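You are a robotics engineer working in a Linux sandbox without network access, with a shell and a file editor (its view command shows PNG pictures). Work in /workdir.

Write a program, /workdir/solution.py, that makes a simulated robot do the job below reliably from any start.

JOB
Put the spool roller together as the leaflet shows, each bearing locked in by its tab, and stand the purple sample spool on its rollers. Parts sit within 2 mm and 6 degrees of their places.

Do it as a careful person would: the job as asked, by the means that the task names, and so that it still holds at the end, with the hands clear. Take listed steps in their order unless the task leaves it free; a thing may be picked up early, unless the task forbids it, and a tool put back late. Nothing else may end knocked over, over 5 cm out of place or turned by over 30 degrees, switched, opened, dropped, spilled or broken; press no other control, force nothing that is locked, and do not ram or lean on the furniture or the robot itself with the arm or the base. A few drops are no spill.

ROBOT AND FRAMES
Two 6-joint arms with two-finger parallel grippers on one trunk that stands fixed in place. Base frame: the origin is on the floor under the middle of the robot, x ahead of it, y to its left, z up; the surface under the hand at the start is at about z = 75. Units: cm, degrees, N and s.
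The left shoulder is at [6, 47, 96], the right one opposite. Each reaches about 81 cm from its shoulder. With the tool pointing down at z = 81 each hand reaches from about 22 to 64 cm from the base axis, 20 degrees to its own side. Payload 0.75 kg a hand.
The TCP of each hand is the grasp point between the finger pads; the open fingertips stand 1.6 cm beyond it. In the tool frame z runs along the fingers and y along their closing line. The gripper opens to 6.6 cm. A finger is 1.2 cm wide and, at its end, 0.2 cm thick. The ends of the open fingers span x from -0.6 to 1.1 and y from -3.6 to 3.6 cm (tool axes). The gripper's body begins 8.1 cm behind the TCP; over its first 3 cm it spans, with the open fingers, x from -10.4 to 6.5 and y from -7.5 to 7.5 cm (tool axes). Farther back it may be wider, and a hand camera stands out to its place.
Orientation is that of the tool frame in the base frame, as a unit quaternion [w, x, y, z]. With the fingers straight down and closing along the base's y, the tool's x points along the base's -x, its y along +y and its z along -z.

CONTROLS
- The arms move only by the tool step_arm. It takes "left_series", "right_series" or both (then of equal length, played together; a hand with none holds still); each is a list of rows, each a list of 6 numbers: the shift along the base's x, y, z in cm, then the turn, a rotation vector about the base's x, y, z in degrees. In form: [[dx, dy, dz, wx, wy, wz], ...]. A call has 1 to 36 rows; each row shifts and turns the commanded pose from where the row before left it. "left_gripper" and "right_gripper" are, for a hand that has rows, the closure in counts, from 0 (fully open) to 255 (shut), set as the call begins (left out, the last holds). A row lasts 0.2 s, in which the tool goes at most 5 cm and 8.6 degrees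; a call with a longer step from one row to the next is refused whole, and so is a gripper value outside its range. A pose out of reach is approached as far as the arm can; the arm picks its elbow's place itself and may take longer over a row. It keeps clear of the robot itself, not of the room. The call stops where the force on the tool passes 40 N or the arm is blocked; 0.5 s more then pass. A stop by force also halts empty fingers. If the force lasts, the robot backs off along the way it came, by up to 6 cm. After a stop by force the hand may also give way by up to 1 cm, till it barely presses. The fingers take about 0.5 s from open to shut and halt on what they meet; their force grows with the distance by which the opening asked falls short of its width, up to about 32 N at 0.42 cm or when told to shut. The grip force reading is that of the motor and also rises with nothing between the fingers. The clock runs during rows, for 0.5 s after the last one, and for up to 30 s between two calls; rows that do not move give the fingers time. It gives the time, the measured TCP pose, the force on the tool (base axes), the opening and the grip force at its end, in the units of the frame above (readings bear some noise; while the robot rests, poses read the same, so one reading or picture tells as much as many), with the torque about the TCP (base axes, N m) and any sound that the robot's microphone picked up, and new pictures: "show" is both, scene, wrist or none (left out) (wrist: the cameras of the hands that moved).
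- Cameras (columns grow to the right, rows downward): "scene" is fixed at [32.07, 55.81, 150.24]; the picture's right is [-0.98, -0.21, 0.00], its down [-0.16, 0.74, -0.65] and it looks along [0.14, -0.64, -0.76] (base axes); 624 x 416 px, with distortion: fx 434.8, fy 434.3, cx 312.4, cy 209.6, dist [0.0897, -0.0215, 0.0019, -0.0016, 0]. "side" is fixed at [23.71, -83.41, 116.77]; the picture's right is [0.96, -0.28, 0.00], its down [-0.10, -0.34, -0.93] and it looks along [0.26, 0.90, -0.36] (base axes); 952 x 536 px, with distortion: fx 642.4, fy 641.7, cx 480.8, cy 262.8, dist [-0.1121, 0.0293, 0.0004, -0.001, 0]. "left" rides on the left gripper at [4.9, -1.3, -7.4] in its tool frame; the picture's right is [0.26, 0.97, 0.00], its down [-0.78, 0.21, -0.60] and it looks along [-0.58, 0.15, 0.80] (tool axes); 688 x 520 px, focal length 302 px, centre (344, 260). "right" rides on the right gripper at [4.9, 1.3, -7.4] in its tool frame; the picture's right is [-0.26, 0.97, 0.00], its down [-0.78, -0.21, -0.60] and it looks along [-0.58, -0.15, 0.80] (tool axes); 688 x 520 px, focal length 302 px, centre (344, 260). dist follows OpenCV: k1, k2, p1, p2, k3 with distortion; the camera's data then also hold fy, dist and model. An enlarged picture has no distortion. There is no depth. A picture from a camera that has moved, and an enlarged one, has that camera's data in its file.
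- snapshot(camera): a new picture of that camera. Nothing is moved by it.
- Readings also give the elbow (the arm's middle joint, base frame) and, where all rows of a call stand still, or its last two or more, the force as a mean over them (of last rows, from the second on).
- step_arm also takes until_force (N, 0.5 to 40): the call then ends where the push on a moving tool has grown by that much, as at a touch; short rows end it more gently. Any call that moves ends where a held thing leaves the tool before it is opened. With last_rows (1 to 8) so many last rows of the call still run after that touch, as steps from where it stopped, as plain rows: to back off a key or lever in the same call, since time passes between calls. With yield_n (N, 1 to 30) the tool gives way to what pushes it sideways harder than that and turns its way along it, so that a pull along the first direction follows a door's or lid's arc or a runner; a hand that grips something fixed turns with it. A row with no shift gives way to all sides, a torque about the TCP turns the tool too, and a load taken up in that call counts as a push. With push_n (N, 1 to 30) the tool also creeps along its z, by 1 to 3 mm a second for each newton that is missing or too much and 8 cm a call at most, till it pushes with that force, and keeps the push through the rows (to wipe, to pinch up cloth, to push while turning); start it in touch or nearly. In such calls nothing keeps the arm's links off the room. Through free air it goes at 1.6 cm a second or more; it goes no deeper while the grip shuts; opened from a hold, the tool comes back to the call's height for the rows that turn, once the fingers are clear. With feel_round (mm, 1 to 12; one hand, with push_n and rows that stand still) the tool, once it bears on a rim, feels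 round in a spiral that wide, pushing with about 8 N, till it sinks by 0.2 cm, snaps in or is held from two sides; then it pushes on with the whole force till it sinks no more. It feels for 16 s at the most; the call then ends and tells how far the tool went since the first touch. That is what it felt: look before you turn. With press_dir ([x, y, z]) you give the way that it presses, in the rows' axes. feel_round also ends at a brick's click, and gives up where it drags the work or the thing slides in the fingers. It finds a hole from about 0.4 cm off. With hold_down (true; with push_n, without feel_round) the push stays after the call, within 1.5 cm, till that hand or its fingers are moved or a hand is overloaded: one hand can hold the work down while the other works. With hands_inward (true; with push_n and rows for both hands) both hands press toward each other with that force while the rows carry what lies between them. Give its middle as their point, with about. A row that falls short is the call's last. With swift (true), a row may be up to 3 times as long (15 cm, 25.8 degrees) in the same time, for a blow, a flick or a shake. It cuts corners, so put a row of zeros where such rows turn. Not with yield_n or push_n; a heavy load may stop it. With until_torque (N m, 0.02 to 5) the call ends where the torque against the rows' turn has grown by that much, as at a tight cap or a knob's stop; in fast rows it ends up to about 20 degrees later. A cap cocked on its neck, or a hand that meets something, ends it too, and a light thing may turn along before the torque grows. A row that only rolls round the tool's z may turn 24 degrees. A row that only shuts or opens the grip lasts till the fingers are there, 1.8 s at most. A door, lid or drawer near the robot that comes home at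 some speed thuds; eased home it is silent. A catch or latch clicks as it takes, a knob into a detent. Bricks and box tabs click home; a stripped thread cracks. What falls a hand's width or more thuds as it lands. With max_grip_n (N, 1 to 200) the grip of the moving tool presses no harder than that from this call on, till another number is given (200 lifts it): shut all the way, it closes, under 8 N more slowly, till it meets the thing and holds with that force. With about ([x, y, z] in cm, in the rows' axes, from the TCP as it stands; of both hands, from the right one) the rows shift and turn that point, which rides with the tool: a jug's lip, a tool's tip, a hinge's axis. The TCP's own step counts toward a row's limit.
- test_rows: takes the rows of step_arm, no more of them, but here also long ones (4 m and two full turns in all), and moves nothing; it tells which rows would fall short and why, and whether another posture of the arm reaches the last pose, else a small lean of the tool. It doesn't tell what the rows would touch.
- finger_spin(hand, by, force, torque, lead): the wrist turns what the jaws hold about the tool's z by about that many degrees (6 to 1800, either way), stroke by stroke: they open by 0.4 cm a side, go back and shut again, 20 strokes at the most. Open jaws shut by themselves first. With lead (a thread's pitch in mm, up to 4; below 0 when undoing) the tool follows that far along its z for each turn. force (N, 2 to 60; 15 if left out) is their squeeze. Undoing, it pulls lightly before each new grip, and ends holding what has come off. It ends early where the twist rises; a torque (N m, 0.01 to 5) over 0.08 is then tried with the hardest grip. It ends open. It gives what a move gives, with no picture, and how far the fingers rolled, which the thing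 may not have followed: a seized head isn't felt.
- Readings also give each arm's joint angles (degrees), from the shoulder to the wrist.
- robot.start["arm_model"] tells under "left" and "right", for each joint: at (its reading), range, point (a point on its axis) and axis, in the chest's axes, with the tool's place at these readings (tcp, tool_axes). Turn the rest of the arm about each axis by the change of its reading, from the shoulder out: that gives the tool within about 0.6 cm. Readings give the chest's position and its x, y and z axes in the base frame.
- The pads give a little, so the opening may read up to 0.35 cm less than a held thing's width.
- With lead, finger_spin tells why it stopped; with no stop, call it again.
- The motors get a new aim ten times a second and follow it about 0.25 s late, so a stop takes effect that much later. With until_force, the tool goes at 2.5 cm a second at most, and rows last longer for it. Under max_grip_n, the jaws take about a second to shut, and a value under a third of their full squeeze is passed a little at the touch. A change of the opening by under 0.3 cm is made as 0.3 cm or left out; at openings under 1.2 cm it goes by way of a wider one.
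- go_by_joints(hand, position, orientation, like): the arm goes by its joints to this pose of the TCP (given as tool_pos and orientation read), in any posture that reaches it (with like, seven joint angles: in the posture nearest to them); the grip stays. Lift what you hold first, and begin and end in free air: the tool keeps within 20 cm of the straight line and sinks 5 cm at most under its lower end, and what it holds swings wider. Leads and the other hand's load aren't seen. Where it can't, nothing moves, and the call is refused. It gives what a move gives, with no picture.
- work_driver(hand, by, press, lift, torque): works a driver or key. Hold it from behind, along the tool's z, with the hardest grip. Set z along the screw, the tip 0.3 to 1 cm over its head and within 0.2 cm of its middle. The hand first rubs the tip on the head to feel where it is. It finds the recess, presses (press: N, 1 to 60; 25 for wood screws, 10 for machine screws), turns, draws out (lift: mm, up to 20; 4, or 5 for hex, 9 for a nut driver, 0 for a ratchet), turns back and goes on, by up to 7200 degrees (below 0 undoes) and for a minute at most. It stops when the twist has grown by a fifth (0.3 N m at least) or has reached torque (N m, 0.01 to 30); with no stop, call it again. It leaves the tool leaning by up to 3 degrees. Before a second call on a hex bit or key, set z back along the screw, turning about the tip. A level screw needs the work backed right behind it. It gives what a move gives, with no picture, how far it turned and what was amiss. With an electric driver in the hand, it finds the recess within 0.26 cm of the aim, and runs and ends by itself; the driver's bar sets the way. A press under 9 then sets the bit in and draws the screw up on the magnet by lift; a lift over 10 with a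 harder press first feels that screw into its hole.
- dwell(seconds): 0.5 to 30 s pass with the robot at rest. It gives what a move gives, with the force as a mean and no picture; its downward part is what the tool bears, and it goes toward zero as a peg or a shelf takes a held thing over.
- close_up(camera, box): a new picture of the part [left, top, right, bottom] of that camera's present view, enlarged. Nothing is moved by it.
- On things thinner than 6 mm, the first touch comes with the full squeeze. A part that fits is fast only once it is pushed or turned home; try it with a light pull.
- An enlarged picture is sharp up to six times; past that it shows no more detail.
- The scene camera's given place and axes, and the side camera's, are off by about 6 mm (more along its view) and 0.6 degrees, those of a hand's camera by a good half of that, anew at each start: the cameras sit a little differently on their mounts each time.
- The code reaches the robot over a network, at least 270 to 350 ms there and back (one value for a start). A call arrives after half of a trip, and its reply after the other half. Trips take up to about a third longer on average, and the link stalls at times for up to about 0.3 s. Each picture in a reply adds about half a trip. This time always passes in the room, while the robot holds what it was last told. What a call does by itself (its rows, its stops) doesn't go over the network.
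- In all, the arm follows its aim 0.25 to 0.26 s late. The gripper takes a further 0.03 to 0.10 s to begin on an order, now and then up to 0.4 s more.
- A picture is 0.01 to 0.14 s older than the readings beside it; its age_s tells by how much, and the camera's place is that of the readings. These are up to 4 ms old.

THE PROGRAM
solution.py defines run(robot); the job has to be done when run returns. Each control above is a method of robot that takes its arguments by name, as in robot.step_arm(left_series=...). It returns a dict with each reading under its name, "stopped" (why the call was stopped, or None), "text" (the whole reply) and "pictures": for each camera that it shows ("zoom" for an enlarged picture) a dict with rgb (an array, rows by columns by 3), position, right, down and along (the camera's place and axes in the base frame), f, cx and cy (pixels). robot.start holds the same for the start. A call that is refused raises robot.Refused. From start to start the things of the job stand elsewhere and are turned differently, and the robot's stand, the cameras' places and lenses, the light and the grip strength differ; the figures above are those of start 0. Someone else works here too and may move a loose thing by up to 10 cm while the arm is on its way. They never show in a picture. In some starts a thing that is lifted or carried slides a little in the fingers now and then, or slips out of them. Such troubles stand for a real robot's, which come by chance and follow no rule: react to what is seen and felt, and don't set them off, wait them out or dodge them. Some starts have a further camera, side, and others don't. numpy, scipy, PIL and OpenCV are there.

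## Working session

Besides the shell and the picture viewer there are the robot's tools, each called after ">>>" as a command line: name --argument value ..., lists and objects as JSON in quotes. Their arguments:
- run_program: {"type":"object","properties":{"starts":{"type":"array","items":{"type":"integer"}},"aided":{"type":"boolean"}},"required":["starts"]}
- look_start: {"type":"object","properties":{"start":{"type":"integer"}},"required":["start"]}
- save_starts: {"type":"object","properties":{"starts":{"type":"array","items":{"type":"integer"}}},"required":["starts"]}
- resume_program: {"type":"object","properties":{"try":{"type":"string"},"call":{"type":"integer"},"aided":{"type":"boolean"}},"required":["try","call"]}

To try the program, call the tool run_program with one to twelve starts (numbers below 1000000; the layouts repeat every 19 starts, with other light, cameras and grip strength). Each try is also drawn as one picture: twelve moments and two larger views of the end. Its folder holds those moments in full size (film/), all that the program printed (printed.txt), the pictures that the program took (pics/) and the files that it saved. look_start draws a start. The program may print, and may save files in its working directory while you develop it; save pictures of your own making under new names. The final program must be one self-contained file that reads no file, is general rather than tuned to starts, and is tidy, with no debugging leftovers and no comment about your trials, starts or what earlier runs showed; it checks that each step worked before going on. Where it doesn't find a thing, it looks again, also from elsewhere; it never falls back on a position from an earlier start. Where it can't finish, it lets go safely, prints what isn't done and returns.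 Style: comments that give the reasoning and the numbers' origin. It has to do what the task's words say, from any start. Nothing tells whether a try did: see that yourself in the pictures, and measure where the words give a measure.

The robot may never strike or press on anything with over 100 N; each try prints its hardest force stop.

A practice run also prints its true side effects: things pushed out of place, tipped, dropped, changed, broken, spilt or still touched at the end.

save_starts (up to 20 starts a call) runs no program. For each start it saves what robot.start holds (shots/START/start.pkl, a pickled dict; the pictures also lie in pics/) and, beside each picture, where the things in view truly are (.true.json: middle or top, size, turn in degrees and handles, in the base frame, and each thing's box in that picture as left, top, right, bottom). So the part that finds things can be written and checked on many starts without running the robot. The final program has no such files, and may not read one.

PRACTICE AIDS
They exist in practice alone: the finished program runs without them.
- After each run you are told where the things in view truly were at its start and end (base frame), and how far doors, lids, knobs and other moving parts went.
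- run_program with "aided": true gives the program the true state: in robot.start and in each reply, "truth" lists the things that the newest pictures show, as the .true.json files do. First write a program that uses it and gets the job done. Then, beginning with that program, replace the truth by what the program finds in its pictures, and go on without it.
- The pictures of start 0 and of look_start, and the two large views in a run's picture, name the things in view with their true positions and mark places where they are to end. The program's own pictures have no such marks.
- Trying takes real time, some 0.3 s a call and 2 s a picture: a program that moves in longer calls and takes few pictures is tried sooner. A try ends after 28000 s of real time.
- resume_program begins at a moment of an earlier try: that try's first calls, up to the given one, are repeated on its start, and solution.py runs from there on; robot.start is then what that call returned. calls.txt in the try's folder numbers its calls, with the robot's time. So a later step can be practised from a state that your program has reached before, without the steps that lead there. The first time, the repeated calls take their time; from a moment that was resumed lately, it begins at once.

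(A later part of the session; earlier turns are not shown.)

```bash
cd /workdir/dev; cat src/40_vision.py src/50_kinds.py
```

```text
# ----------------------------------------------------------------------------------------- Pictures
# Thresholds on colours and on the quality of a fit lie between the values that pictures of the
# parts give and those of their surroundings.

# What a fit may change after a search, whose steps are 12 degrees: all, or only what a floor leaves free.
LOOSE = spread([0.5, 0.5, 0.4, 6, 6, 6])
RESTING = spread([0.5, 0.5, 0.1, 0.1, 0.1, 6])
# The hues of frames, guide, tabs and spool in degrees, wide enough for the cameras' colour casts.
ORANGE, GREEN, BLUE, PURPLE = (4, 32), (100, 155), (205, 247), (247, 305)
# The share of a model's edge points that a true fit lays on edges; a chance fit stays under 0.6.
SURE = 0.7


def camera_pose(raw):
    return pose(rotvec(np.array([raw['right'], raw['down'], raw['along']], float).T), raw['position'])


class View:
    """What a hand camera sees from a pose; f and centre are those of the picture, in pixels."""

    def __init__(self, camera, f=FOCAL, centre=VIEW / 2):
        self.camera, self.f, self.centre = camera, f, centre

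    def project(self, points):
        p = carry(inv(self.camera), points)
        return p[..., :2] / np.maximum(p[..., 2:], 0.1) * self.f + self.centre

    def rays(self, pixels):
        flat = (np.asarray(pixels) - self.centre) / self.f
        return np.concatenate([flat, np.ones(flat.shape[:-1] + (1,))], -1) @ self.camera[:3, :3].T

    def on_level(self, pixels, z):
        """Where the rays of these pixels meet that height."""
        rays = self.rays(pixels)
        return self.camera[:3, 3] + rays * (z - self.camera[2, 3]) / np.minimum(rays[..., 2:], -1e-3)

    def scale(self, point):
        """Pixels a centimetre at that place."""
        return self.f / max(1.0, (point - self.camera[:3, 3]) @ self.camera[:3, 2])

    def hidden(self, points, others):
        """Which points lie behind one of the others, a list of (shape, pose)."""
        hidden = np.zeros(len(points), bool)
        for shape, T in others:
            back = inv(T)
            hidden |= shape.hides(carry(back, self.camera[:3, 3]), carry(back, points))
        return hidden

    def outline(self, shape, T, others=(), most=2000):
        """The edge points in view, their pixels and the edges' normals in the picture."""
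        points, tangents, outward = (a[::1 + len(a) // most] for a in shape.edges(carry(inv(T), self.camera[:3, 3])))
        # An edge is tested for hiding 0.3 mm outside the body, so that it does not hide itself.
        outside, ahead, points = (carry(T, p) for p in (points + 0.03 * outward, points + 1e-3 * tangents, points))
        pixels = self.project(points)
        along = self.project(ahead) - pixels
        # An edge that points at the camera has no direction to speak of.
        seen = np.linalg.norm(along, axis=1) > 0.25e-3 * self.scale(carry(T, shape.centre))
        seen &= (pixels > 3).all(1) & (pixels < VIEW - 4).all(1)
        seen[seen] = ~self.hidden(outside[seen], [(shape, T), *others])
        return points[seen], pixels[seen], unit(along[seen])[:, ::-1] * [-1, 1]

    def in_view(self, shape, T, others):
        """The share of the shape's outline that is in the picture and not hidden by others."""
        points, _, outward = shape.edges(carry(inv(T), self.camera[:3, 3]))
        points = carry(T, (points + 0.03 * outward)[::3])
        points = points[~self.hidden(points, [(shape, T)])]
        pixels = self.project(points)
        share = np.mean((pixels > 3).all(1) & (pixels < VIEW - 4).all(1) & ~self.hidden(points, others))
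        # Seen edge on, a bearing is a mirror between two lines; its face shows well from 25 degrees on.
        return share * min(1.0, self.facing(shape, T) / 0.42)

    def facing(self, shape, T):
        """The sine of the angle under which the shape's face is seen; 1 if it shows well from all sides."""
        return 1.0 if shape.face is None else abs(T[:3, :3] @ shape.face @ unit(T[:3, 3] - self.camera[:3, 3]))


class Picture(View):
    """A hand camera's picture, with the camera's true pose and the fingers in front of it."""

    def __init__(self, raw, camera, fingers):
        super().__init__(camera, raw['f'], np.array([raw['cx'], raw['cy']]))
        self.rgb, self.fingers = raw['rgb'], fingers
        # The root evens out the contrast of edges on dark and on bright things.
        self.image = np.sqrt(self.rgb.astype(np.float32) + 4)

    def steps(self, pixels, normals, reach, kind):
        """Places and strengths of the colour steps along each normal, within reach pixels."""
        offsets = np.arange(-reach, reach + 1.0)
        lines = pixels[:, None] + offsets[:, None] * normals[:, None] - 0.5
        # Three lines side by side average out the grain, which is left with slopes under 0.07.
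        along = (normals[:, ::-1] * [1, -1])[:, None]
        profile = sum(cv2.remap(self.image, (lines + k * along).astype(np.float32), None, cv2.INTER_LINEAR,
                                borderMode=cv2.BORDER_REPLICATE) for k in (-1.7, 0, 1.7)) / 3
        slope = np.linalg.norm(gaussian_filter1d(profile, 1.0, axis=1, order=1, mode='nearest'), axis=2)
        left, middle, right = slope[:, :-2], slope[:, 1:-1], slope[:, 2:]
        # A parabola through three slopes gives a step's place to a fraction of a pixel.
        exact = 0.5 * (left - right) / np.minimum(left - 2 * middle + right, -1e-6)
        peak = (middle > left) & (middle >= right) & (middle > 0.07)
        strengths = np.minimum(middle, 0.8) * peak
        if kind and kind.colour in (GREEN, BLUE):
            # Where a small part's colour ends, it is the part's edge and not one behind it.
            inside = cv2.remap(self.colour(kind), lines.astype(np.float32), None, cv2.INTER_LINEAR)
            inside = np.pad(inside, ((0, 0), (2, 2)), 'edge')
            strengths *= 1 + 1.5 * np.abs(inside[:, 6:] - inside[:, :-6])
        return offsets[1:-1] + np.clip(exact, -0.5, 0.5), strengths

    def fit(self, shape, T, cov, others=(), reach=10.0, kind=None):
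        """Lay the shape's edges on the picture's, with T and cov as what is known beforehand.

        Gives the pose, what the picture tells of it (an information matrix) and the share of
        the edge points that lie on an edge.
        """
        known, prior = T, np.linalg.inv(cov)
        info, share = np.zeros((6, 6)), 0.0
        # Each point takes the strongest step within a width that shrinks to the blur of an edge.
        for width in np.geomspace(reach, 1.2, 2 + round(2.5 * math.log(reach))):
            points, pixels, normals = self.outline(shape, T, others)
            if len(points) < 12:
                return T, np.zeros((6, 6)), 0.0
            # J: how far a nudge of the shape moves each point along its normal, in pixels.
            p = carry(inv(self.camera), points)
            pull = np.c_[normals, -(normals * p[:, :2]).sum(1) / p[:, 2]] * self.f / p[:, 2:]
            pull = pull @ self.camera[:3, :3].T
            J = np.c_[pull, np.cross(points - T[:3, 3], pull) * RAD]
            places, strengths = self.steps(pixels, normals, int(2.5 * width) + 3, kind)
            off, step, rows = apart(T, known), np.zeros(6), np.arange(len(J))
            for _ in range(5):
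                weights = strengths * np.exp(-0.5 * ((places - (J @ step)[:, None]) / width) ** 2)
                best = weights.argmax(1)
                weight, place = weights[rows, best] / width ** 2, places[rows, best]
                info = J.T @ (J * weight[:, None])
                step = np.linalg.solve(info + prior, J.T @ (weight * place) - prior @ off)
            T = nudge(T, step)
            share = np.mean((np.abs(place - J @ step) < 1.5) & (strengths[rows, best] > 0.1))
        return T, info, share

    @functools.lru_cache(8)
    def maps(self, kind, shrink):
        """How well the picture shows an edge in each of eight directions, and the kind's colour."""
        small = cv2.resize(self.image, None, fx=shrink, fy=shrink, interpolation=cv2.INTER_AREA)
        dx, dy = (cv2.Sobel(small, cv2.CV_32F, a, 1 - a) / 8 for a in (1, 0))
        maps = []
        for turn in np.arange(8) * np.pi / 8:
            across = np.linalg.norm(dx * math.cos(turn) + dy * math.sin(turn), axis=2)
            along = np.linalg.norm(dx * math.sin(turn) - dy * math.cos(turn), axis=2)
            edge = np.clip((across - 1.2 * along) / 0.35, 0, 1)
            # Widened, as the poses searched are coarse; less the local mean, so that clutter scores nothing.
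            maps.append(cv2.blur(cv2.dilate(edge, np.ones((3, 3))), (3, 3)) - 0.5 * cv2.blur(edge, (15, 15)))
        maps.append(cv2.resize(self.colour(kind), small.shape[1::-1], interpolation=cv2.INTER_AREA))
        return np.array(maps, np.float32)

    @functools.lru_cache(8)
    def colour(self, kind):
        """Where the picture has the colour of this kind of part, from 0 to 1."""
        smooth = cv2.blur(self.rgb, (3, 3))
        hue, saturation, value = cv2.split(cv2.cvtColor(smooth, cv2.COLOR_RGB2HSV_FULL).astype(np.float32))
        # Most of a picture is bench or tray, so its 85th percentile of brightness stands for the light.
        if kind.colour == 'black':
            return np.float32(value < 0.55 * np.percentile(value, 85))
        if kind.colour == 'white':
            # The bench and the trays are yellowish, whatever the camera's colour cast.
            blue, bright = (smooth[..., 2] + 12.0) / (smooth[..., 1] + 12.0), value > 0.5 * np.percentile(value, 85)
            return np.float32(np.clip((blue - np.median(blue[bright])) / 0.05, 0, 1) * bright * (saturation < 90))
        if kind.colour == 'red':
            # A seal is so dark in the shade that only a lead of red over equal green and blue is left.
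            red, green, blue = cv2.split(smooth.astype(np.float32))
            return np.clip((red - green - 1.5 * np.abs(green - blue) - 1) / (0.35 * red + 4), 0, 1)
        low, high = kind.colour
        hued = ((hue * 360 / 256 - low) % 360 < high - low) & (value > 20)
        if kind.colour == ORANGE:
            # The floor of the room is orange too, but paler; a frame is that pale only in bright glare.
            return np.float32(hued * np.clip((saturation - 150 + 0.7 * np.maximum(value - 175, 0)) / 40, 0, 1))
        # Glare pales a face, so a bright one needs less saturation.
        return np.float32(hued & (saturation > 110 - 0.25 * value))

    def spots(self, kind, T, others=()):
        """The pixels at which a part at T must show its colour; a face seen under 12 degrees shows none."""
        points = carry(T, kind.spots if self.facing(kind.shape, T) > 0.2 else kind.spots[:0])
        pixels = self.project(points[~self.hidden(points, [*others] + [(kind.shape, T)] * kind.painted)])
        return pixels[((pixels > 0) & (pixels < VIEW - 1)).all(1)]

    def coloured(self, kind, T, others=(), unseen=0.0):
        """The share of those spots that have the colour, or unseen if they are hidden."""
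        x, y = self.spots(kind, T, others).astype(int).T
        return self.colour(kind)[y, x].mean() if len(x) > 2 else unseen

    def spill(self, kind, T, others):
        """How much of a band 1.5 mm outside the part's silhouette has its colour too."""
        _, pixels, normals = self.outline(kind.shape, T, others, 300)
        width = max(3.0, 0.15 * self.scale(carry(T, kind.shape.centre)))
        band = np.vstack([pixels + width * normals, pixels - width * normals])
        band = band[((band > 0) & (band < VIEW - 1)).all(1)]
        alike = [(kind.shape, T), *self.fingers] + [body for body in others if body[0] is kind.shape]
        x, y = band[~self.hidden(self.camera[:3, 3] + 99 * self.rays(band), alike)].astype(int).T
        return self.colour(kind)[y, x].sum() / (len(x) + 1)

    def steely(self, T, others):
        """Whether a bearing at T shows both steel rings: in green they are five times as bright as the seal."""
        face = 0.37 * np.sign(T[:3, 1] @ (self.camera[:3, 3] - T[:3, 3]))
        points = np.vstack([carry(T, lift('y', polygon(0, radius, 32), face)) for radius in (0.5, 0.76, 1.01)])
        x, y = np.clip(self.project(points), 0, VIEW - 1).astype(int).T
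        inner, seal, outer = cv2.blur(self.rgb, (3, 3))[y, x, 1].reshape(3, -1) + 8.0
        seen = ~self.hidden(points, others).reshape(3, -1).any(0)
        return seen.any() and np.median((np.minimum(inner, outer) / seal)[seen]) > 2

    def merit(self, kind, fit, others):
        """How good a fit is: edges alone can't tell a face of a part from the whole of it."""
        T, _, share = fit
        return share + 0.3 * self.coloured(kind, T, others) - 0.5 * self.spill(kind, T, others)

    def search(self, kind, poses, reach, others=()):
        """These poses with scores, each shifted by up to reach cm to where edges and colour agree."""
        shape = kind.shape
        scale = self.scale(carry(poses[0], shape.centre))
        # Scales come in steps of a quarter, so that the maps of one serve several searches.
        shrink = min(1.0, 1.25 ** round(math.log(kind.detail / scale, 1.25)))
        maps = self.maps(kind, shrink)
        r = math.ceil(reach * scale * shrink)
        limit = np.array(maps.shape[:0:-1]) - 1
        windows = np.lib.stride_tricks.sliding_window_view(np.pad(maps, ((0, 0), (r, r), (r, r))),
                                                           (2 * r + 1, 2 * r + 1), axis=(1, 2))
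        found = []
        for T in poses:
            _, pixels, normals = self.outline(shape, T, others, 250)
            spots = self.spots(kind, T, others)
            if len(pixels) < 25:
                continue
            ways = np.round(np.arctan2(normals[:, 1], normals[:, 0]) / (np.pi / 8)).astype(int) % 8
            (x, y), (u, v) = (np.clip(p * shrink, 0, limit).astype(int).T for p in (pixels, spots))
            score = windows[ways, y, x].sum(0) / (len(x) + 8) + 0.5 * windows[8, v, u].sum(0) / (len(u) + 1)
            shift = (np.array(np.unravel_index(score.argmax(), score.shape)[::-1]) - r) / shrink
            middle = carry(T, shape.centre)
            found.append((score.max(), shifted(T, self.on_level(self.project(middle) + shift, middle[2]) - middle)))
        return sorted(found, key=lambda f: -f[0])

    def candidates(self, kind):
        """The pixels at which such a part is likely: where its colour gathers."""
        height = TRAY_FLOOR + kind.height / 2
        scale = self.scale(self.on_level(self.centre, height))
        amount = cv2.GaussianBlur(self.colour(kind), (0, 0), min(25.0, 0.25 * kind.shape.radius * scale))
        pixels = []
        # The strongest first, and each blanks out a part's size round it; seals compete with many reddish specks.
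        for _ in range(120):
            y, x = np.unravel_index(amount.argmax(), amount.shape)
            if amount[y, x] < kind.least_colour:
                break
            pixels.append(np.array([x, y]))
            size = kind.shape.radius * self.scale(self.on_level(pixels[-1], height))
            cv2.circle(amount, (int(x), int(y)), max(3, int(0.9 * size)), 0, -1)
        return pixels

    def best_fit(self, kind, starts, covs, others):
        """The best fit from several poses under each of covs; the first of those has the benefit of the doubt."""
        shape, fits = kind.shape, []
        for T, (rank, cov) in itertools.product(starts, enumerate(covs)):
            fit = self.fit(shape, T, cov, others, np.clip(0.3 * self.scale(carry(T, shape.centre)), 4, 14), kind)
            fits.append((self.merit(kind, fit, others) - 0.05 * rank, fit))
        T, info, share = max(fits, key=lambda f: f[0])[1]
        # The model is good to 0.1 mm at best, and the size of a thing tells its distance only to 1 %.
        sight = np.r_[carry(T, shape.centre) - self.camera[:3, 3], 0, 0, 0]
        return T, blurred(info, spread([0.01] * 3 + [0.1] * 3) + np.outer(sight, sight) * 0.01 ** 2), share

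    def match(self, kind, poses, reach, others, tries=4):
        """Search round these poses and fit the best few."""
        found = [T for _, T in self.search(kind, poses, reach, self.fingers)[:tries]]
        fit = self.best_fit(kind, found + poses[:1], (RESTING, LOOSE), others)
        if kind is not BEARING:
            return fit
        # A bearing may lean on something, and its seal looks the same if it tilts as far the other way.
        T, sight = fit[0], unit(fit[0][:3, 3] - self.camera[:3, 3])
        face = carry(T, -0.35 * np.sign(T[:3, 1] @ sight) * Y)
        other = self.best_fit(kind, [about(face, 180 * sight) @ T], [LOOSE], others)
        return other if self.merit(kind, other, others) > self.merit(kind, fit, others) + 0.05 else fit

    def shows(self, kind, T, share, others, view):
        """Whether a fit is to be believed: by its edges, its colour and how much of the part is in view."""
        coloured, spill = self.coloured(kind, T, others), self.spill(kind, T, others)
        # Steel and the guide's glossy ring mirror what is round them and so lack some edges;
        # a colour that ends just at the outline makes up for that.
        clean = (kind in (BEARING, GUIDE) and coloured > 0.9
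                 and (spill < 0.05 or (kind is BEARING and self.steely(T, others))))
        # Tabs and guide are so plain that a wrong pose can fit inside them; their colour then spills over.
        return (share >= SURE - 0.08 * clean and self.in_view(kind.shape, T, others) >= view
                and coloured >= (0.25 if kind.painted else 0.45) and (kind.colour not in (GREEN, BLUE) or spill < 0.2))


# --------------------------------------------------------------------------- Parts and their grasps

class Kind:
    """A kind of part: its shape, its colour and the ways in which it can rest on a floor.

    Each of rests is a turn from upright, and the heading after which it looks the same. detail is
    the pixels a centimetre that a search needs to tell its edges apart. least_colour is how much
    of a patch of its size has its colour at the least. layings are the ways in which it may be
    let go on a floor, where those are not its rests.
    """

    def __init__(self, name, shape, rests, colour, detail, spots=None, least_colour=0.3, layings=None):
        self.name, self.shape, self.colour, self.detail = name, shape, colour, detail
        self.least_colour, self.height = least_colour, shape.high[2] - shape.low[2]
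        # The colour shows at spots on the surface or, if the part is all of that colour, throughout.
        grid = np.random.default_rng(0).uniform(shape.low, shape.high, (1000, 3))
        self.inside = grid[shape.distance(grid) < -0.05][:60]
        self.painted = spots is not None
        self.spots = spots if self.painted else self.inside
        self.rests, self.layings = ([(self.on_floor(turn), period) for turn, period in ways]
                                    for ways in (rests, layings or rests))

    def on_floor(self, turn):
        """The part so turned, with its middle over the origin and its lowest point level with it."""
        return pose(turn, -np.r_[(rot(turn) @ self.shape.centre)[:2], carry(pose(turn), self.shape.skin)[:, 2].min()])

    def settled(self, T, floor):
        """The pose nearest to T in which the part rests on that floor."""
        up = T[:3, :3] @ min((rest[2, :3] for rest, _ in self.rests), key=lambda up: angle(up, T[2, :3]))
        T = about(carry(T, self.shape.centre), unit(np.cross(up, UP)) * angle(up, UP)) @ T
        return shifted(T, UP * (floor - carry(T, self.shape.points)[:, 2].min()))

    def overlaps(self, T, bodies):
        """Whether the part at T would share much of its room with one of the bodies."""
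        return any(np.mean(shape.distance(carry(inv(U) @ T, self.inside)) < 0) > 0.3 for shape, U in bodies)


def stood_at(place, rests, step):
    """A part's poses at a place on a floor, in each of these rests and at every step of heading."""
    return [pose((0, 0, yaw), place) @ rest for rest, period in rests for yaw in np.arange(0, period, step)]


FRAME = Kind('frame', frame_shape(), [((0, 0, 0), 360), ((90, 0, 0), 360), ((-90, 0, 0), 360)], ORANGE, 7)
ROLLER = Kind('roller', roller_shape(), [((0, 0, 0), 180)], 'white', 9)
# Only the narrow seals of a bearing are red, and only the filament of the spool is purple.
BEARING = Kind('bearing', bearing_shape(), [((0, 0, 0), 180), ((90, 0, 0), 1)], 'red', 18,
               np.vstack([lift('y', polygon(0, 0.76, 16), y) for y in (-0.36, 0.36)]), 0.04)
SPOOL = Kind('spool', spool_shape(), [((0, 0, 0), 180), ((90, 0, 0), 1)], PURPLE, 5,
             np.vstack([lift('y', polygon(0, 5.75, 24), y) for y in (-1.4, 0, 1.4)]))
# A tab lies on its head and the end of its blade, the guide on its ring and its foot; hence the odd angles.
# A tab is not stood on its blade or its head; let go halfway from there, it falls onto its side.
TAB = Kind('tab', tab_shape(), [((79.3, 0, 0), 360), ((0, 0, 0), 180), ((180, 0, 0), 180)], BLUE, 12,
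           layings=[((tilt, 0, 0), 360) for tilt in (79.3, 45, 125)])
GUIDE = Kind('guide', guide_shape(), [((0, 0, 0), 180), ((0, 90, 0), 360), ((84, 0, 0), 360)], GREEN, 12)
BASE = Kind('base', base_shape(), [((0, 0, 0), 360)], 'black', 6)
# The leaflet's list, with what is easiest to recognise first: known parts explain what hides the rest.
PARTS = {FRAME: 2, SPOOL: 1, BASE: 1, TAB: 4, GUIDE: 1, ROLLER: 2, BEARING: 4}

# What is fixed on the two trays, as obstacles: (shape, x, y), from the holder of the tray's frame and with
# y toward its middle. Both have rails for a roller and holders for two bearings and two tabs, in mirror
# image; the left one has the guide's holder besides, the right one the spool's rails.
FRAME_HOLDER = holder_shape(5.25, 0.6, 0.3, 0.8)
TRAY, TRAY_Y = tray_shape(), 13.02
ON_BOTH = [(FRAME_HOLDER, 0, 0), (TRAY, 0, TRAY_Y), (rails_shape(0.85, 1.25, 3.5, 0.25), 6.2, 9.02),
           *[(holder_shape(0.8, 0.37, 0.3, 0.35), x, 6.02) for x in (0, -5)],
           *[(holder_shape(1.53, 0.18, 0.3, 0.8), x, 10.82) for x in (0, -5.5)]]
FIXTURES = [[(shape, pose(at=(x * side, y, 0))) for shape, x, y in ON_BOTH + [own]]
            for side, own in ((1, (holder_shape(0.57, 0.68, 0.28, 0.67), 0, 21.02)),
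                              (-1, (rails_shape(2.35, 2.85, 3.0, 0.5), 0, 21.82)))]


def grasp_pose(point, closing, ahead, depth):
    """The tool's pose with the middle of its pads on point and its tips depth beyond that."""
    R = np.array([np.cross(closing, ahead), closing, ahead]).T
    return pose(R, point - R @ (PAD_X, 0, 1.6 - depth))


# The tool's pose in the part's axes, the part's width there, the fingers' gap on the way in, a cost, and
# the turns of the part under which it serves too. Costs only rank choices; 1 is about as bad as
# leaning the hand by 30 degrees.
Grasp = collections.namedtuple('Grasp', 'pose width gap cost turns', defaults=[[np.eye(4)]])
# The turns that leave a part as it is: end for end, and for a round one about its axis as well.
FLIPS = [np.eye(4), pose((0, 0, 180))]
SPINS = [pose((0, spin, 0)) @ flip for spin in range(-180, 180, 12) for flip in FLIPS]


def fan(point, closing, width, depth, leans, cost=0.0, slacks=(0.9, 0.5), ahead=-UP, flipped=0.0):
    """Grasps on one pair of faces that lean about the closing line, the camera on either side.

    The fingers open wider than the part by one of slacks; a narrow one is for tight places.
    """
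    return [Grasp(grasp_pose(np.array(point), m * closing, rot(closing * lean) @ ahead, depth), width, width + slack,
                  cost + 1.5 * i + flipped * (m < 0))
            for lean in leans for m in (1, -1) for i, slack in enumerate(slacks)]


def under(turns, *fans):
    """The grasps of these fans, to be taken under any of the turns."""
    return [grasp._replace(turns=turns) for grasps in fans for grasp in grasps]


# Points and widths come from the shapes; depths keep the tips off the floor and off what the part goes into.
GRASPS = {
    # The base is twice as wide as the fingers open, so they go into its slots and take the rib between.
    BASE: (fan((0, 0, 1.0), Y, 6.06, 0.3, (0, -15, 15), 0, [0.54])
           + fan((0, 0, 1.15), Y, 6.06, 0.25, (-30, 30, -42, 42), 0, [0.54])),
    # By the plate between the rails, or over plate and a rail. One that lies flat is taken with the
    # fingers in its slots, by the middle or by an end; or else from top to foot, for a relay.
    FRAME: (fan((0, 0, 4.4), Y, 1.13, 0.55, [0], 0, [1.2]) + fan((0, 0, 4.75), Y, 1.13, 0.45, (-12, 12), 0.5, [1.2])
            + [g for x in (-1.45, 1.45) for g in fan((x, 0.31, 4.5), Y, 1.76, 0.6, (-35, -20, 20, 35), 1.5, [1.2])]
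            + [g for x, width, cost in ((0, 5.17, 4), (-4.3, 1.78, 6), (4.3, 1.78, 6))
               for g in fan((x, 0, 4.7), X, width, 0.35, (-60, -45, -30, 30, 45, 60), cost, [0.4])]
            + [g for x in (-1.5, 0, 1.5) for m in (-1, 1)
               for g in fan((x, -0.2 * m, 2.5), UP, 5.0, 0.3, (-25, 0, 25), 4 + abs(x), ahead=m * Y)]),
    ROLLER: under(SPINS, fan((0, 0, 0), X, 1.8, 0.45, (0, 12, 24, 36))),
    # By the outer half of the rim and from outside, so that the fingers clear the rails; the rest is for relays.
    BEARING: under(SPINS, fan((0, 0.5, 0), X, 2.2, 0.35, (-25, -32), flipped=5),
                   fan((0, 0.4, 0), X, 2.2, 0.25, (-45, -55), 2), fan((0, 0, 0.5), Y, 0.7, 0.3, [0], 1),
                   fan((0, 0.15, 0), X, 2.2, 0.3, (-90, -75), 3)),
    # By the head's ends or its faces. One that lies in a tight place is also taken by the head's top
    # and ledge, or by the blade; one that stands on its head by the blade's end.
    TAB: under(FLIPS, fan((0, 0, 3.1), X, 2.2, 0.35, (0, 15)), fan((0, 0, 3.25), X, 2.2, 0.25, (30, 40, 50, 60)),
               fan((0, 0, 3.35), X, 2.2, 0.25, (75, 90, 105)), fan((0, 0, 3.35), X, 2.2, 0.25, [116], 1, [0.9]),
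               fan((0, 0, 3.0), Y, 1.2, 0.4, (0, 15, 30), 0.3),
               *[fan((0.3 * np.sign(lean), 0.17 + 0.5 * abs(math.sin(lean * RAD)), 3.0),
                     UP, 1.2, 0, [lean], 2, [1.0], -Y) for lean in (-35, -20, 0, 20, 35)],
               fan((0, 0, 1.8), X, 3.0, 0.2, (-15, 15), 3, ahead=-Y),
               fan((0, 0, 1.8), X, 3.0, 0.05, (-30, 30, -45, 45), 3, ahead=-Y),
               fan((0, 0, 0.6), X, 3.0, 0.4, (0, 20, 40), 3, ahead=UP),
               fan((0, 0, 0.6), Y, 0.3, 0.4, (0, 25), 4, [1.2], ahead=UP)),
    # By the ring's faces or its rim; on one that lies, the pads keep higher.
    GUIDE: under(FLIPS, fan((0, 0, 3.75), X, 1.0, 0.6, (0, 15, 30, 45)),
                 fan((0, 0, 3.6), Y, 2.0, 0.35, (0, 15, 30, 45), 1),
                 fan((0, 0, 3.6), X, 1.0, 0.35, (60, 75, 90, 110), 1),
                 fan((0.25, 0, 3.6), Y, 2.0, 0.25, (32, 45, 60, 75, 90, 110), 2)),
    # Across both flanges near the top, so that it hangs; one that lies flat, from its hub to its rim.
    SPOOL: (under(FLIPS, fan((0, 0, 5.4), Y, 5.0, 0.9, (0, 15, 30, 42), 0, [1.6]))
            + under(SPINS, fan((4.65, 2.3, 0), X, 4.0, 0.8, (-50, -40, 40, 50), 10, [1.4], ahead=-Y))),
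}


class Thing:
    """A part at pose T. Once it is built in, seat is its pose on the base. tried are the tool poses that took it."""

    def __init__(self, kind, T):
        self.kind, self.shape, self.T, self.seat = kind, kind.shape, T, None
        self.tried = []

    @property
    def centre(self):
        return carry(self.T, self.shape.centre)


def joined(kind, members):
    """Several (shape, pose) as a kind of their own, to be sought by the colour of kind."""
    group = copy.copy(kind)
    group.shape = Group(members)
    group.spots = np.vstack([np.zeros((0, 3))] + [carry(T, kind.spots) for shape, T in members if shape is kind.shape])
    return group
```

```bash
cd /workdir/dev; cat src/80_plan.py src/85_hands.py
```

```text
# --------------------------------------------------------------------------- Choosing arm and grasp
# Choices are ranked by a cost (see Grasp); the weights only trade one comfort against another.

# From this far behind its grasp a part shows whole between the open fingers.
HOVER = 7.0
# The cost of what can't be done; it grows on from there by how far it is off.
BARRED = 100.0
# The base is dragged by this much at a time, and any other part shoved, and then sought again.
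DRAG, SHOVE = 5.0, 2.4


def strain(arm, T):
    """How awkward a tool pose is: by its lean, the camera's slant and the room that the joints have left."""
    lean = angle(T[:3, 2], -UP)
    # The hand has to rise by 4 cm from there, and beyond a lean of 62 degrees its body meets the bench.
    room = min(arm.room(T), arm.room(shifted(T, 4 * UP)), 4 * (62 - lean)) if lean < 67 else -99
    if room < 0:
        return BARRED * (1 - room / 8)
    slant = angle(T[:3, :3] @ ((PAD_X, 0, 2) - arm.mount[:3, 3]), -UP)
    # Other things being equal, each arm keeps to its own side.
    return (lean / 30) ** 2 + max(0, slant - 50) / 15 + 0.3 * max(0, 10 - room) - 0.02 * arm.side * T[1, 3] + 1


def crowding(arm, T, gap, others):
    """A cost for how near the hand comes to other things at T, and where it hovers behind that."""
    cost, back = 0.0, back_off(T, HOVER)
    # The fingertips are steered to a millimetre and may brush a thing; the bulk is known less exactly.
    for bodies, least, wanted in ((arm.fingers(T, gap), 0.04, 0.35), (arm.bulk(T), 0.3, 1.3),
                                  (arm.fingers(back, OPEN) + arm.bulk(back), 0.3, 1.0)):
        room = clearance(bodies, others, wanted)
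        if room < least:
            return BARRED * (1 + (least - room) / (least + 0.12))
        cost += 3 * ((wanted - room) / (wanted - least)) ** 2
    return cost


def best_stance(arm, poses, grasp, others, limit=BARRED):
    """The cheapest way under limit to have a grasp on a part at one of the poses: (cost, index, turn)."""
    # Only hands that point down to within 63 degrees are worth a look.
    found = [(strain(arm, T @ turn @ grasp.pose), i, turn) for i, T in enumerate(poses) for turn in grasp.turns
             if T[2, :3] @ turn[:3, :3] @ grasp.pose[:3, 2] < -0.45]
    best = (limit, None, None)
    for cost, i, turn in sorted(found, key=lambda f: f[0]):
        if cost >= best[0]:
            break
        cost += crowding(arm, poses[i] @ turn @ grasp.pose, grasp.gap, others)
        if cost < best[0]:
            best = (cost, i, turn)
    return best


Plan = collections.namedtuple('Plan', 'cost arm thing grasp')


def takes(bench, things, arms=None):
    """All ways to take one of the things, the cheapest first."""
    found = []
    for thing, arm in itertools.product(things, arms or bench.arms):
        others = bench.bodies(thing)
        for grasp in GRASPS[thing.kind]:
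            cost, _, turn = best_stance(arm, [thing.T], grasp, others)
            if turn is not None:
                T = thing.T @ turn @ grasp.pose
                # What has been tried on this thing before, and so did not serve, comes last.
                cost += 3 * sum(norm(apart(T, tried)[3:]) < 10 for tried in thing.tried)
                cost += grasp.cost + 0.003 * np.abs(arm.joints_for(T) - arm.q).max()
                found.append(Plan(cost, arm, thing, grasp._replace(pose=turn @ grasp.pose)))
    return sorted(found, key=lambda take: take.cost)


def best_plan(bench, options, goals):
    """The cheapest of these ways to take a thing with which it can be put at one of the goals, or None."""
    best, limit = None, BARRED
    for take in options:
        if take.cost >= limit:
            break
        others = bench.bodies(take.thing)
        cost, i, _ = best_stance(take.arm, goals, take.grasp, others, limit - take.cost)
        if i is not None:
            limit = take.cost + cost
            best = take._replace(cost=limit)
    return best


def free_spots(bench, thing):
    """Poses in which the thing could lie clear of all else: on the trays, or on the bench between them."""
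    middle = (bench.trays[0][:3, 3] + bench.trays[1][:3, 3]) / 2
    # On a tray, two strips run between the rows of holders.
    places = [carry(tray, (x, y, 0)) for y in (3.1, 15) for x in (0, -3, 3, -6, 6) for tray in bench.trays[::-1]]
    places += [np.r_[middle[:2] + (x, y), TABLE] for x in (-2, -5, 2, 6, 10) for y in (-8.8, 8.8, 0, -3, 3)]
    # Till the rollers are in, the base's top is the widest free space.
    places += [carry(base.T, (x, y, BASE_TOP)) for base in bench.all(BASE) if thing.kind is FRAME
               for x in (0, -2, 2) for y in (0, -2, 2)]
    others, front = bench.bodies(thing), bench.front()
    # It is tested lifted off its floor, which would else count as an obstacle.
    return [T for place in places for T in stood_at(place, thing.kind.layings, 30)
            if carry(T, thing.shape.skin)[:, 0].min() > front
            and clearance([(thing.shape, shifted(T, 0.45 * UP))], others, 0.4) >= 0.4]


def relay_plan(bench, things, goals):
    """Where no grasp suits both ends: a way to put a thing down so that one does, as (plan, spot)."""
    found = []
    for thing in things:
        options, now = takes(bench, [thing]), thing.T
        for spot in free_spots(bench, thing) if options else []:
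            first = best_plan(bench, options, [spot])
            thing.T = thing.kind.settled(spot, carry(spot, thing.shape.skin)[:, 2].min())
            second = first and best_plan(bench, takes(bench, [thing]), goals)
            thing.T = now
            if second:
                found.append((first._replace(cost=first.cost + second.cost), spot))
            # The world doesn't wait, so the best of a few has to do.
            if len(found) >= 5:
                break
        if found:
            return min(found, key=lambda f: f[0].cost)
    return None, None


def hook_plan(bench, base, goal):
    """How to drag the base a step toward the goal, as (arm, tool pose with the tips in a slot, way)."""
    others, found = bench.bodies(base), []
    straight = unit((goal[:3, 3] - base.T[:3, 3]) * (1, 1, 0))
    ways = [rot(turn * UP) @ straight for turn in (0, 20, -20, 40, -40, 60, -60, 80, -80)]
    # The straightest of the ways on which the base passes the trays.
    way = max(ways, key=lambda way: min(clearance([(base.shape, shifted(base.T, step * way + 0.8 * UP))], others, 0.5)
                                        for step in (DRAG / 2, DRAG)))
    for arm, x, y in itertools.product(bench.arms, (-4.4, -2.2, 0, 2.2, 4.4), (-SLOT_Y, SLOT_Y)):
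        point = carry(base.T, (x, y, BASE_TOP - 0.2))
        # Hooked beside or behind its middle, the base would swing round.
        swinging = 2 * angle((point - base.T[:3, 3]) * (1, 1, 0), way) / 45
        for turn, lean, m in itertools.product((-25, 0, 25), (20, 35, 48, 56), (1, -1)):
            ahead = -arm.sight(point, turn, lean)
            T = grasp_pose(point, m * unit(np.cross(UP, ahead)), ahead, 0)
            found.append((swinging + strain(arm, T) + strain(arm, shifted(T, DRAG * way)), arm, T))
    for cost, arm, T in sorted(found, key=lambda f: f[0]):
        if cost < BARRED and all(crowding(arm, shifted(T, step * way), 0, others) < 4 for step in (0, DRAG)):
            return arm, T, way
    raise Failed('the base is out of reach')


def shove_plan(bench, thing):
    """How to push a thing out of a tight place, as (arm, tool pose with the shut tips behind it, way)."""
    others, skin, found = bench.bodies(thing), carry(thing.T, thing.shape.skin), []
    # It is pushed near its top, so that one that stands on end falls over.
    height = max(skin[:, 2].min() + 0.3, skin[:, 2].max() - 0.8)
    top = skin[skin[:, 2] > height] - thing.centre
    for way in lift('z', polygon(0, 1, 12), 0):
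        behind = top[np.abs(top @ np.cross(UP, way)) < 0.6] @ way
        if not len(behind) or skin[:, 0].min() + SHOVE * way[0] < bench.front():
            continue
        point = np.r_[(thing.centre + (behind.min() - 0.6) * way)[:2], height]
        room = sum(clearance([(thing.shape, shifted(thing.T, step * way + 0.45 * UP))], others, 1.5)
                   for step in (SHOVE / 2, SHOVE))
        for arm, turn, lean, m in itertools.product(bench.arms, (-30, 0, 30), (0, 20, 35, 50), (1, -1)):
            ahead = -arm.sight(point, turn, lean)
            T = grasp_pose(point, m * unit(way - (way @ ahead) * ahead), ahead, 0)
            # Nearer to the robot there are more grasps; a push that has been tried comes last.
            cost = strain(arm, T) + strain(arm, shifted(T, SHOVE * way)) - 3 * room + 2 * way[0]
            found.append((cost + 5 * sum(norm(apart(T, tried)[3:]) < 20 for tried in thing.tried), arm, T, way))
    for cost, arm, T, way in sorted(found, key=lambda f: f[0]):
        if cost < BARRED / 2 and all(crowding(arm, shifted(T, step * way), 0, others) < 6 for step in (0, SHOVE / 2)):
            if clearance(arm.fingers(T, 0), [(thing.shape, thing.T)]) > 0.1:
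                return arm, T, way
    raise Failed(f'no finger reaches the {thing.kind.name}')


# -------------------------------------------------------------------------------------- The leaflet

# In a frame's axes (see frame_shape): the middle of a bearing on its cradle and in its pocket,
# the outer face of the rails, and the foot of a tab between them.
CRADLE_Y, BEARING_Y, RAILS_Y, TAB_Y, TAB_Z = 1.45, 0.2, 1.19, 0.75, 2.8


class Place:
    """Where a part belongs, in the base's axes; its anchors are the places of the parts that hold it."""

    def __init__(self, kind, T, anchors):
        self.kind, self.T, self.anchors = kind, T, anchors
        # The part that has been put here, and whether a picture has still to show that it sits right.
        self.thing, self.unchecked = None, False

    @property
    def out(self):
        """How far out from the middle of its frame a bearing sits."""
        return CRADLE_Y + (inv(self.T) @ self.thing.seat)[1, 3]

    @property
    def home(self):
        """Whether the part is all the way in; a bearing that is 0.6 mm short still lets the tab pass."""
        return self.kind is not BEARING or self.out < BEARING_Y + 0.06


def leaflet(base):
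    """The places of all parts, in the leaflet's order and in the groups that are built together."""
    frames = [Place(FRAME, flip @ pose(at=(0, SLOT_Y, SLOT_FLOOR)), [base]) for flip in FLIPS]
    rollers = [Place(ROLLER, pose(at=(x, 0, SLOT_FLOOR + SEAT_Z)), frames) for x in (-SEAT_X, SEAT_X)]
    # The two bearings of a roller are set on their cradles, and then pushed in together.
    bearings = [[Place(BEARING, frame.T @ pose(at=(m * x, CRADLE_Y, SEAT_Z)), [frame])
                 for frame, m in zip(frames, (1, -1))] for x in (-SEAT_X, SEAT_X)]
    tabs = [Place(TAB, frame.T @ pose(at=(x, TAB_Y, TAB_Z)), [frame]) for frame in frames for x in (-SEAT_X, SEAT_X)]
    guide = Place(GUIDE, pose(at=(HOLE_X, 0, SLOT_FLOOR)), [base])
    # The spool's rims touch both rollers' bodies; its axis is then 7.37 cm from theirs, as measured.
    spool = Place(SPOOL, pose(at=(0, 0, SLOT_FLOOR + SEAT_Z + math.sqrt(7.37 ** 2 - SEAT_X ** 2))), frames + rollers)
    return [frames, rollers, *bearings, tabs, [guide], [spool]]


# ----------------------------------------------------------------------------------------- Handling

class Hands(Bench):
    """Taking a part, carrying it and letting it go."""

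    def loose(self, kind):
        return [thing for thing in self.all(kind) if thing.seat is None]

    def fetch(self, kind, goals):
        """Take a loose part of this kind so that it can be put at one of the goals; gives the arm."""
        for arm in self.arms:
            # An empty hand needs under 0.3 degrees; more means that the robot's aim has strayed from ours.
            if np.abs(arm.sag).max() > 0.45:
                arm.take_aim()
                arm.sag = np.zeros(6)
        # A round may go to a drag, a shove, a relay, or a part that is no longer where it was.
        for _ in range(8):
            if not self.loose(kind):
                self.survey()
            things = self.loose(kind)
            # One that lies where a part is to go would be in the way of the others.
            things = [thing for thing in things if any(norm(thing.centre - carry(T, kind.shape.centre))
                                                       < 2 * kind.shape.radius for T in goals)] or things
            plan, spot = best_plan(self, takes(self, things), goals), None
            if plan is None:
                plan, spot = relay_plan(self, things, goals)
            if plan is None and kind is BASE:
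                self.drag(things[0], goals[0])
                continue
            if plan is None:
                # It may take two relays: the first lays it so that the second can stand it upright.
                plan, spot = relay_plan(self, things, [T for T in free_spots(self, things[0]) if T[2, 2] > 0.99])
            if plan is None:
                self.shove(things[0])
                continue
            plan = self.approach(plan, goals if spot is None else [spot])
            if plan:
                self.take(plan)
                if spot is None:
                    return plan.arm
                self.put_down(plan.arm, [spot])
        raise Failed(f'the {kind.name} does not come to lie handily')

    def drag(self, base, goal):
        """Draw a base that no grasp reaches toward the goal, with the shut fingertips hooked into a slot."""
        arm, T, way = hook_plan(self, base, goal)
        self.travel(arm, back_off(T, HOVER))
        arm.move(shifted(T, 1.5 * UP), gap=0, rest=3)
        arm.glide(T)
        # The base slides at 3 N; as much again from above keeps the tips from riding out of the slot.
        play({arm: arm.pressing(shifted(T, DRAG * way), 3 * (way - UP), 15)})
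        arm.press(np.zeros(3))
        arm.move(shifted(arm.tool, 4 * UP), speed=1)
        base.T = shifted(base.T, DRAG * way)
        self.find_again(base)

    def shove(self, thing):
        """Push a part that no grasp reaches, unless a new look shows that it lies otherwise than thought."""
        before = thing.T
        self.find_again(thing)
        if norm(thing.centre - carry(before, thing.shape.centre)) > 0.5:
            return
        arm, T, way = shove_plan(self, thing)
        thing.tried.append(T)
        self.travel(arm, back_off(T, HOVER))
        arm.move(back_off(T, 1.5), gap=0, rest=3)
        arm.settle(back_off(T, 1.5))
        # In steps, and no farther once the hand lags by 5 mm, which is a push of some 5 N.
        for step in np.linspace(0, SHOVE, 5):
            arm.glide(shifted(T, step * way))
            if norm(carry(arm.tool, PAD) - carry(T, PAD) - step * way) > 0.5:
                break
        arm.move(back_off(shifted(arm.tool, -0.4 * way), 4), speed=1)
        self.find_again(thing)

    def approach(self, plan, goals):
        """Hover over the thing and look; gives the plan that suits what is seen there, or None."""
        arm, thing = plan.arm, plan.thing
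        for _ in range(3):
            hover = back_off(thing.T @ plan.grasp.pose, HOVER)
            self.travel(arm, self.vantage(arm, hover, thing.shape, thing.T, 0.75, thing))
            if not self.look_round(arm, thing):
                before = thing.centre
                self.find_again(thing)
                if norm(thing.centre - before) > 0.6:
                    return None
            plan = best_plan(self, takes(self, [thing], [arm]), goals)
            # What is seen holds best for the posture that it was seen from, so a much turned hand looks anew.
            if plan is None or norm(apart(thing.T @ plan.grasp.pose, arm.tool)[3:]) < 25:
                break
        return plan

    def take(self, plan):
        """Go in along the fingers, check that the part is still there, grip it and lift it clear."""
        _, arm, thing, grasp = plan
        T = thing.T @ grasp.pose
        thing.tried.append(T)
        if norm(arm.tool[:3, 3] - back_off(T, HOVER)[:3, 3]) > 2:
            self.travel(arm, back_off(T, HOVER))
        arm.grip(grasp.gap)
        arm.move(back_off(T, 2.2), speed=1.5)
        picture = arm.picture(thing.centre, thing.shape.radius + 0.8)
        others = self.blockers(arm, picture, thing)
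        if (picture.coloured(thing.kind, thing.T, others, 1.0) < (0.1 if thing.kind.painted else 0.35)
                and picture.fit(thing.shape, thing.T, spread([0.1] * 3 + [1] * 3), others, 5)[2] < 0.8):
            raise Failed(f'the {thing.kind.name} is no longer there')
        for back in (1.0, 0):
            arm.move(back_off(T, back), speed=0.5, rest=1)
            arm.settle(back_off(T, back))
        # Three times the joints' scatter means that a finger stands on something.
        if norm(carry(arm.tool, PAD) - carry(T, PAD)) > 0.35:
            raise Failed(f'the fingers do not get round the {thing.kind.name}')
        arm.grip(0)
        # The pads give by 0.8 mm on these hard parts; a wrong pair of faces is off by 3 mm or more.
        if abs(arm.gap + 0.08 - grasp.width) > 0.25:
            arm.grip(grasp.gap)
            raise Failed(f'the fingers shut to the wrong width for the {thing.kind.name}')
        # The pads centre and square the part; what is off along them stays.
        x, _, z, _, turn, _ = apart(inv(T) @ arm.tool, np.eye(4))
        arm.take_up(thing, grasp, inv(grasp.pose @ pose((0, turn, 0), (x, 0, z))))
        arm.move(shifted(arm.tool, 2.5 * UP), speed=0.6, learn=0.6)

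    def see_hold(self, arm):
        """Measure how the part sits in the fingers; gives False if it has slid."""
        kind, shape = arm.held.kind, arm.held.shape
        picture = arm.picture(carry(arm.tool @ arm.hold, shape.centre), shape.radius + 0.8)
        T0, pads = arm.tool @ arm.hold, arm.tool @ pose(at=PAD)
        others = arm.fingers() + self.bodies()
        # A part can shift along the pads and turn about their closing line, and hardly else. The camera
        # looks along a tab and can't tell its turn or distance; those are known from when it was taken.
        turning = np.array([2, 6, 2]) * (0.02 if kind is TAB else 1)

        def fit_from(turns, shifts):
            starts = [pads @ pose((0, turn, 0), (x, 0, z)) @ inv(pads) @ T0 for turn in turns for x, z in shifts]
            covs = [spread([give, 0.04, give, *turning], T0, pads) for give in (0.06, 0.2)]
            return picture.best_fit(kind, starts, covs, others)

        fit = fit_from([0], [(0, 0)] + [(-0.15, 0), (0.15, 0)] * (kind is TAB))
        # Between the fingers a part is in their shade, so fewer of its edges show than on a tray.
        if kind is not TAB and not picture.shows(kind, fit[0], fit[2] + 0.04, others, 0):
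            slid = fit_from((0, -9, 9, -18, 18, -30, 30), ((0, 0), (-0.4, 0), (0.4, 0), (0, 0.5)))
            if picture.merit(kind, slid, others) > picture.merit(kind, fit, others) + 0.1:
                fit = slid
        T, info, share = fit
        least = 0.45 if kind is TAB or (kind is BEARING and picture.steely(T, others)) else 0.6
        if share < least or picture.coloured(kind, T, others, 1.0) < 0.3 * (not kind.painted):
            raise Failed(f'the {kind.name} does not show between the fingers')
        if kind is TAB:
            sight = np.r_[unit(pads[:3, 3] - picture.camera[:3, 3]), 0, 0, 0]
            info = blurred(info, np.outer(sight, sight) + spread([0.03] * 6))
        # A part that slides goes down; for a tab that is felt later, on top of the frame.
        sinking = spread([0, 0, 0 if kind is TAB else 0.2, 0, 0, 0])
        fused, misfit = fuse(T0, spread([0.08, 0.04, 0.08, *turning * (1, 0.5, 1)], T0, pads) + sinking, T, info)
        arm.hold = inv(arm.tool) @ (fused if misfit < 4 or kind is TAB else T)
        # More than this calls for another pose of the hand.
        step = apart(arm.tool @ arm.hold, T0)
        return norm(step[:3]) < 0.5 and norm(step[3:]) < 8

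    def bring(self, arm, goals, height):
        """Carry the held part to that height over the handiest of the goals; gives its index."""
        for _ in range(3):
            # With the part already in the hand, a stance that is barred by a hair is still worth a try.
            grasp = arm.grasp._replace(pose=inv(arm.hold))
            _, i, turn = best_stance(arm, goals, grasp, self.bodies(), 1.4 * BARRED)
            if i is None:
                raise Failed(f'the {arm.held.kind.name} sits badly in the fingers')
            arm.hold = arm.hold @ inv(turn)
            self.travel(arm, shifted(goals[i], height * UP) @ inv(arm.hold))
            if self.see_hold(arm):
                return i
        raise Failed(f'the {arm.held.kind.name} keeps sliding')

    def let_go(self, arm):
        """Ease off, open as far as there is room, and draw back: the hand strays by up to 4 mm as it starts."""
        thing = arm.held
        arm.unload()
        # A bearing is hardly pressed on, and a slip of the hand could pull it off its cradle.
        if thing.kind is not BEARING:
            arm.press(np.zeros(3))
        T, others = arm.tool, self.bodies()
        gaps = [arm.grasp.gap + more for more in (0, 0.6, 1.2) if arm.grasp.gap + more <= OPEN]
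        arm.grip(max(gaps, key=lambda gap: 0.1 * gap + min(0.3, clearance(arm.fingers(T, gap), others))))
        arm.put_off()
        if thing.kind is BEARING:
            # Straight up, so that a finger that brushes it does not draw it off its cradle.
            arm.move(shifted(T, 2 * UP), speed=0.5, rest=0)
        arm.move(back_off(T, HOVER), speed=1.2)
        arm.grip(OPEN)

    def lower(self, arm, T):
        """Set the held part down, with the tool at T; it aims 2.5 mm lower, so that the part surely rests."""
        thing = arm.held
        arm.move(shifted(T, 0.7 * UP), speed=1)
        arm.settle(shifted(T, 0.7 * UP))
        arm.glide(shifted(T, -0.25 * UP))
        self.let_go(arm)
        if not self.look(arm, thing, 1.2):
            self.find_again(thing)

    def put_down(self, arm, spots):
        """Put the held part at the handiest of these poses."""
        self.lower(arm, spots[self.bring(arm, spots, 2.5)] @ inv(arm.hold))

    def put_aside(self, arm):
        """Lay the held part at a free spot: in a way in which it rests, or else just as it hangs."""
        spots = free_spots(self, arm.held)
        try:
            return self.put_down(arm, spots)
        except Failed:
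            if not arm.held:
                raise
        others = self.bodies()
        turns = [arm.tool[:3, :3]] + [rot(yaw * UP) @ DOWN for yaw in range(0, 360, 45)]
        for spot, R in itertools.product(spots, turns):
            low = min(carry(U, shape.skin)[:, 2].min() for shape, U in arm.fingers(pose(R)) + arm.load(pose(R)))
            middle, floor = carry(spot, arm.held.shape.centre), carry(spot, arm.held.shape.skin)[:, 2].min()
            T = pose(R, np.r_[(middle - carry(pose(R) @ arm.hold, arm.held.shape.centre))[:2], floor - low])
            if arm.room(T) > 0 and clearance(arm.body(shifted(T, 0.5 * UP), arm.grasp.gap), others, 0.4) >= 0.4:
                self.travel(arm, shifted(T, 2.5 * UP))
                return self.lower(arm, T)
        raise Failed(f'there is no room to lay the {arm.held.kind.name} down')
```

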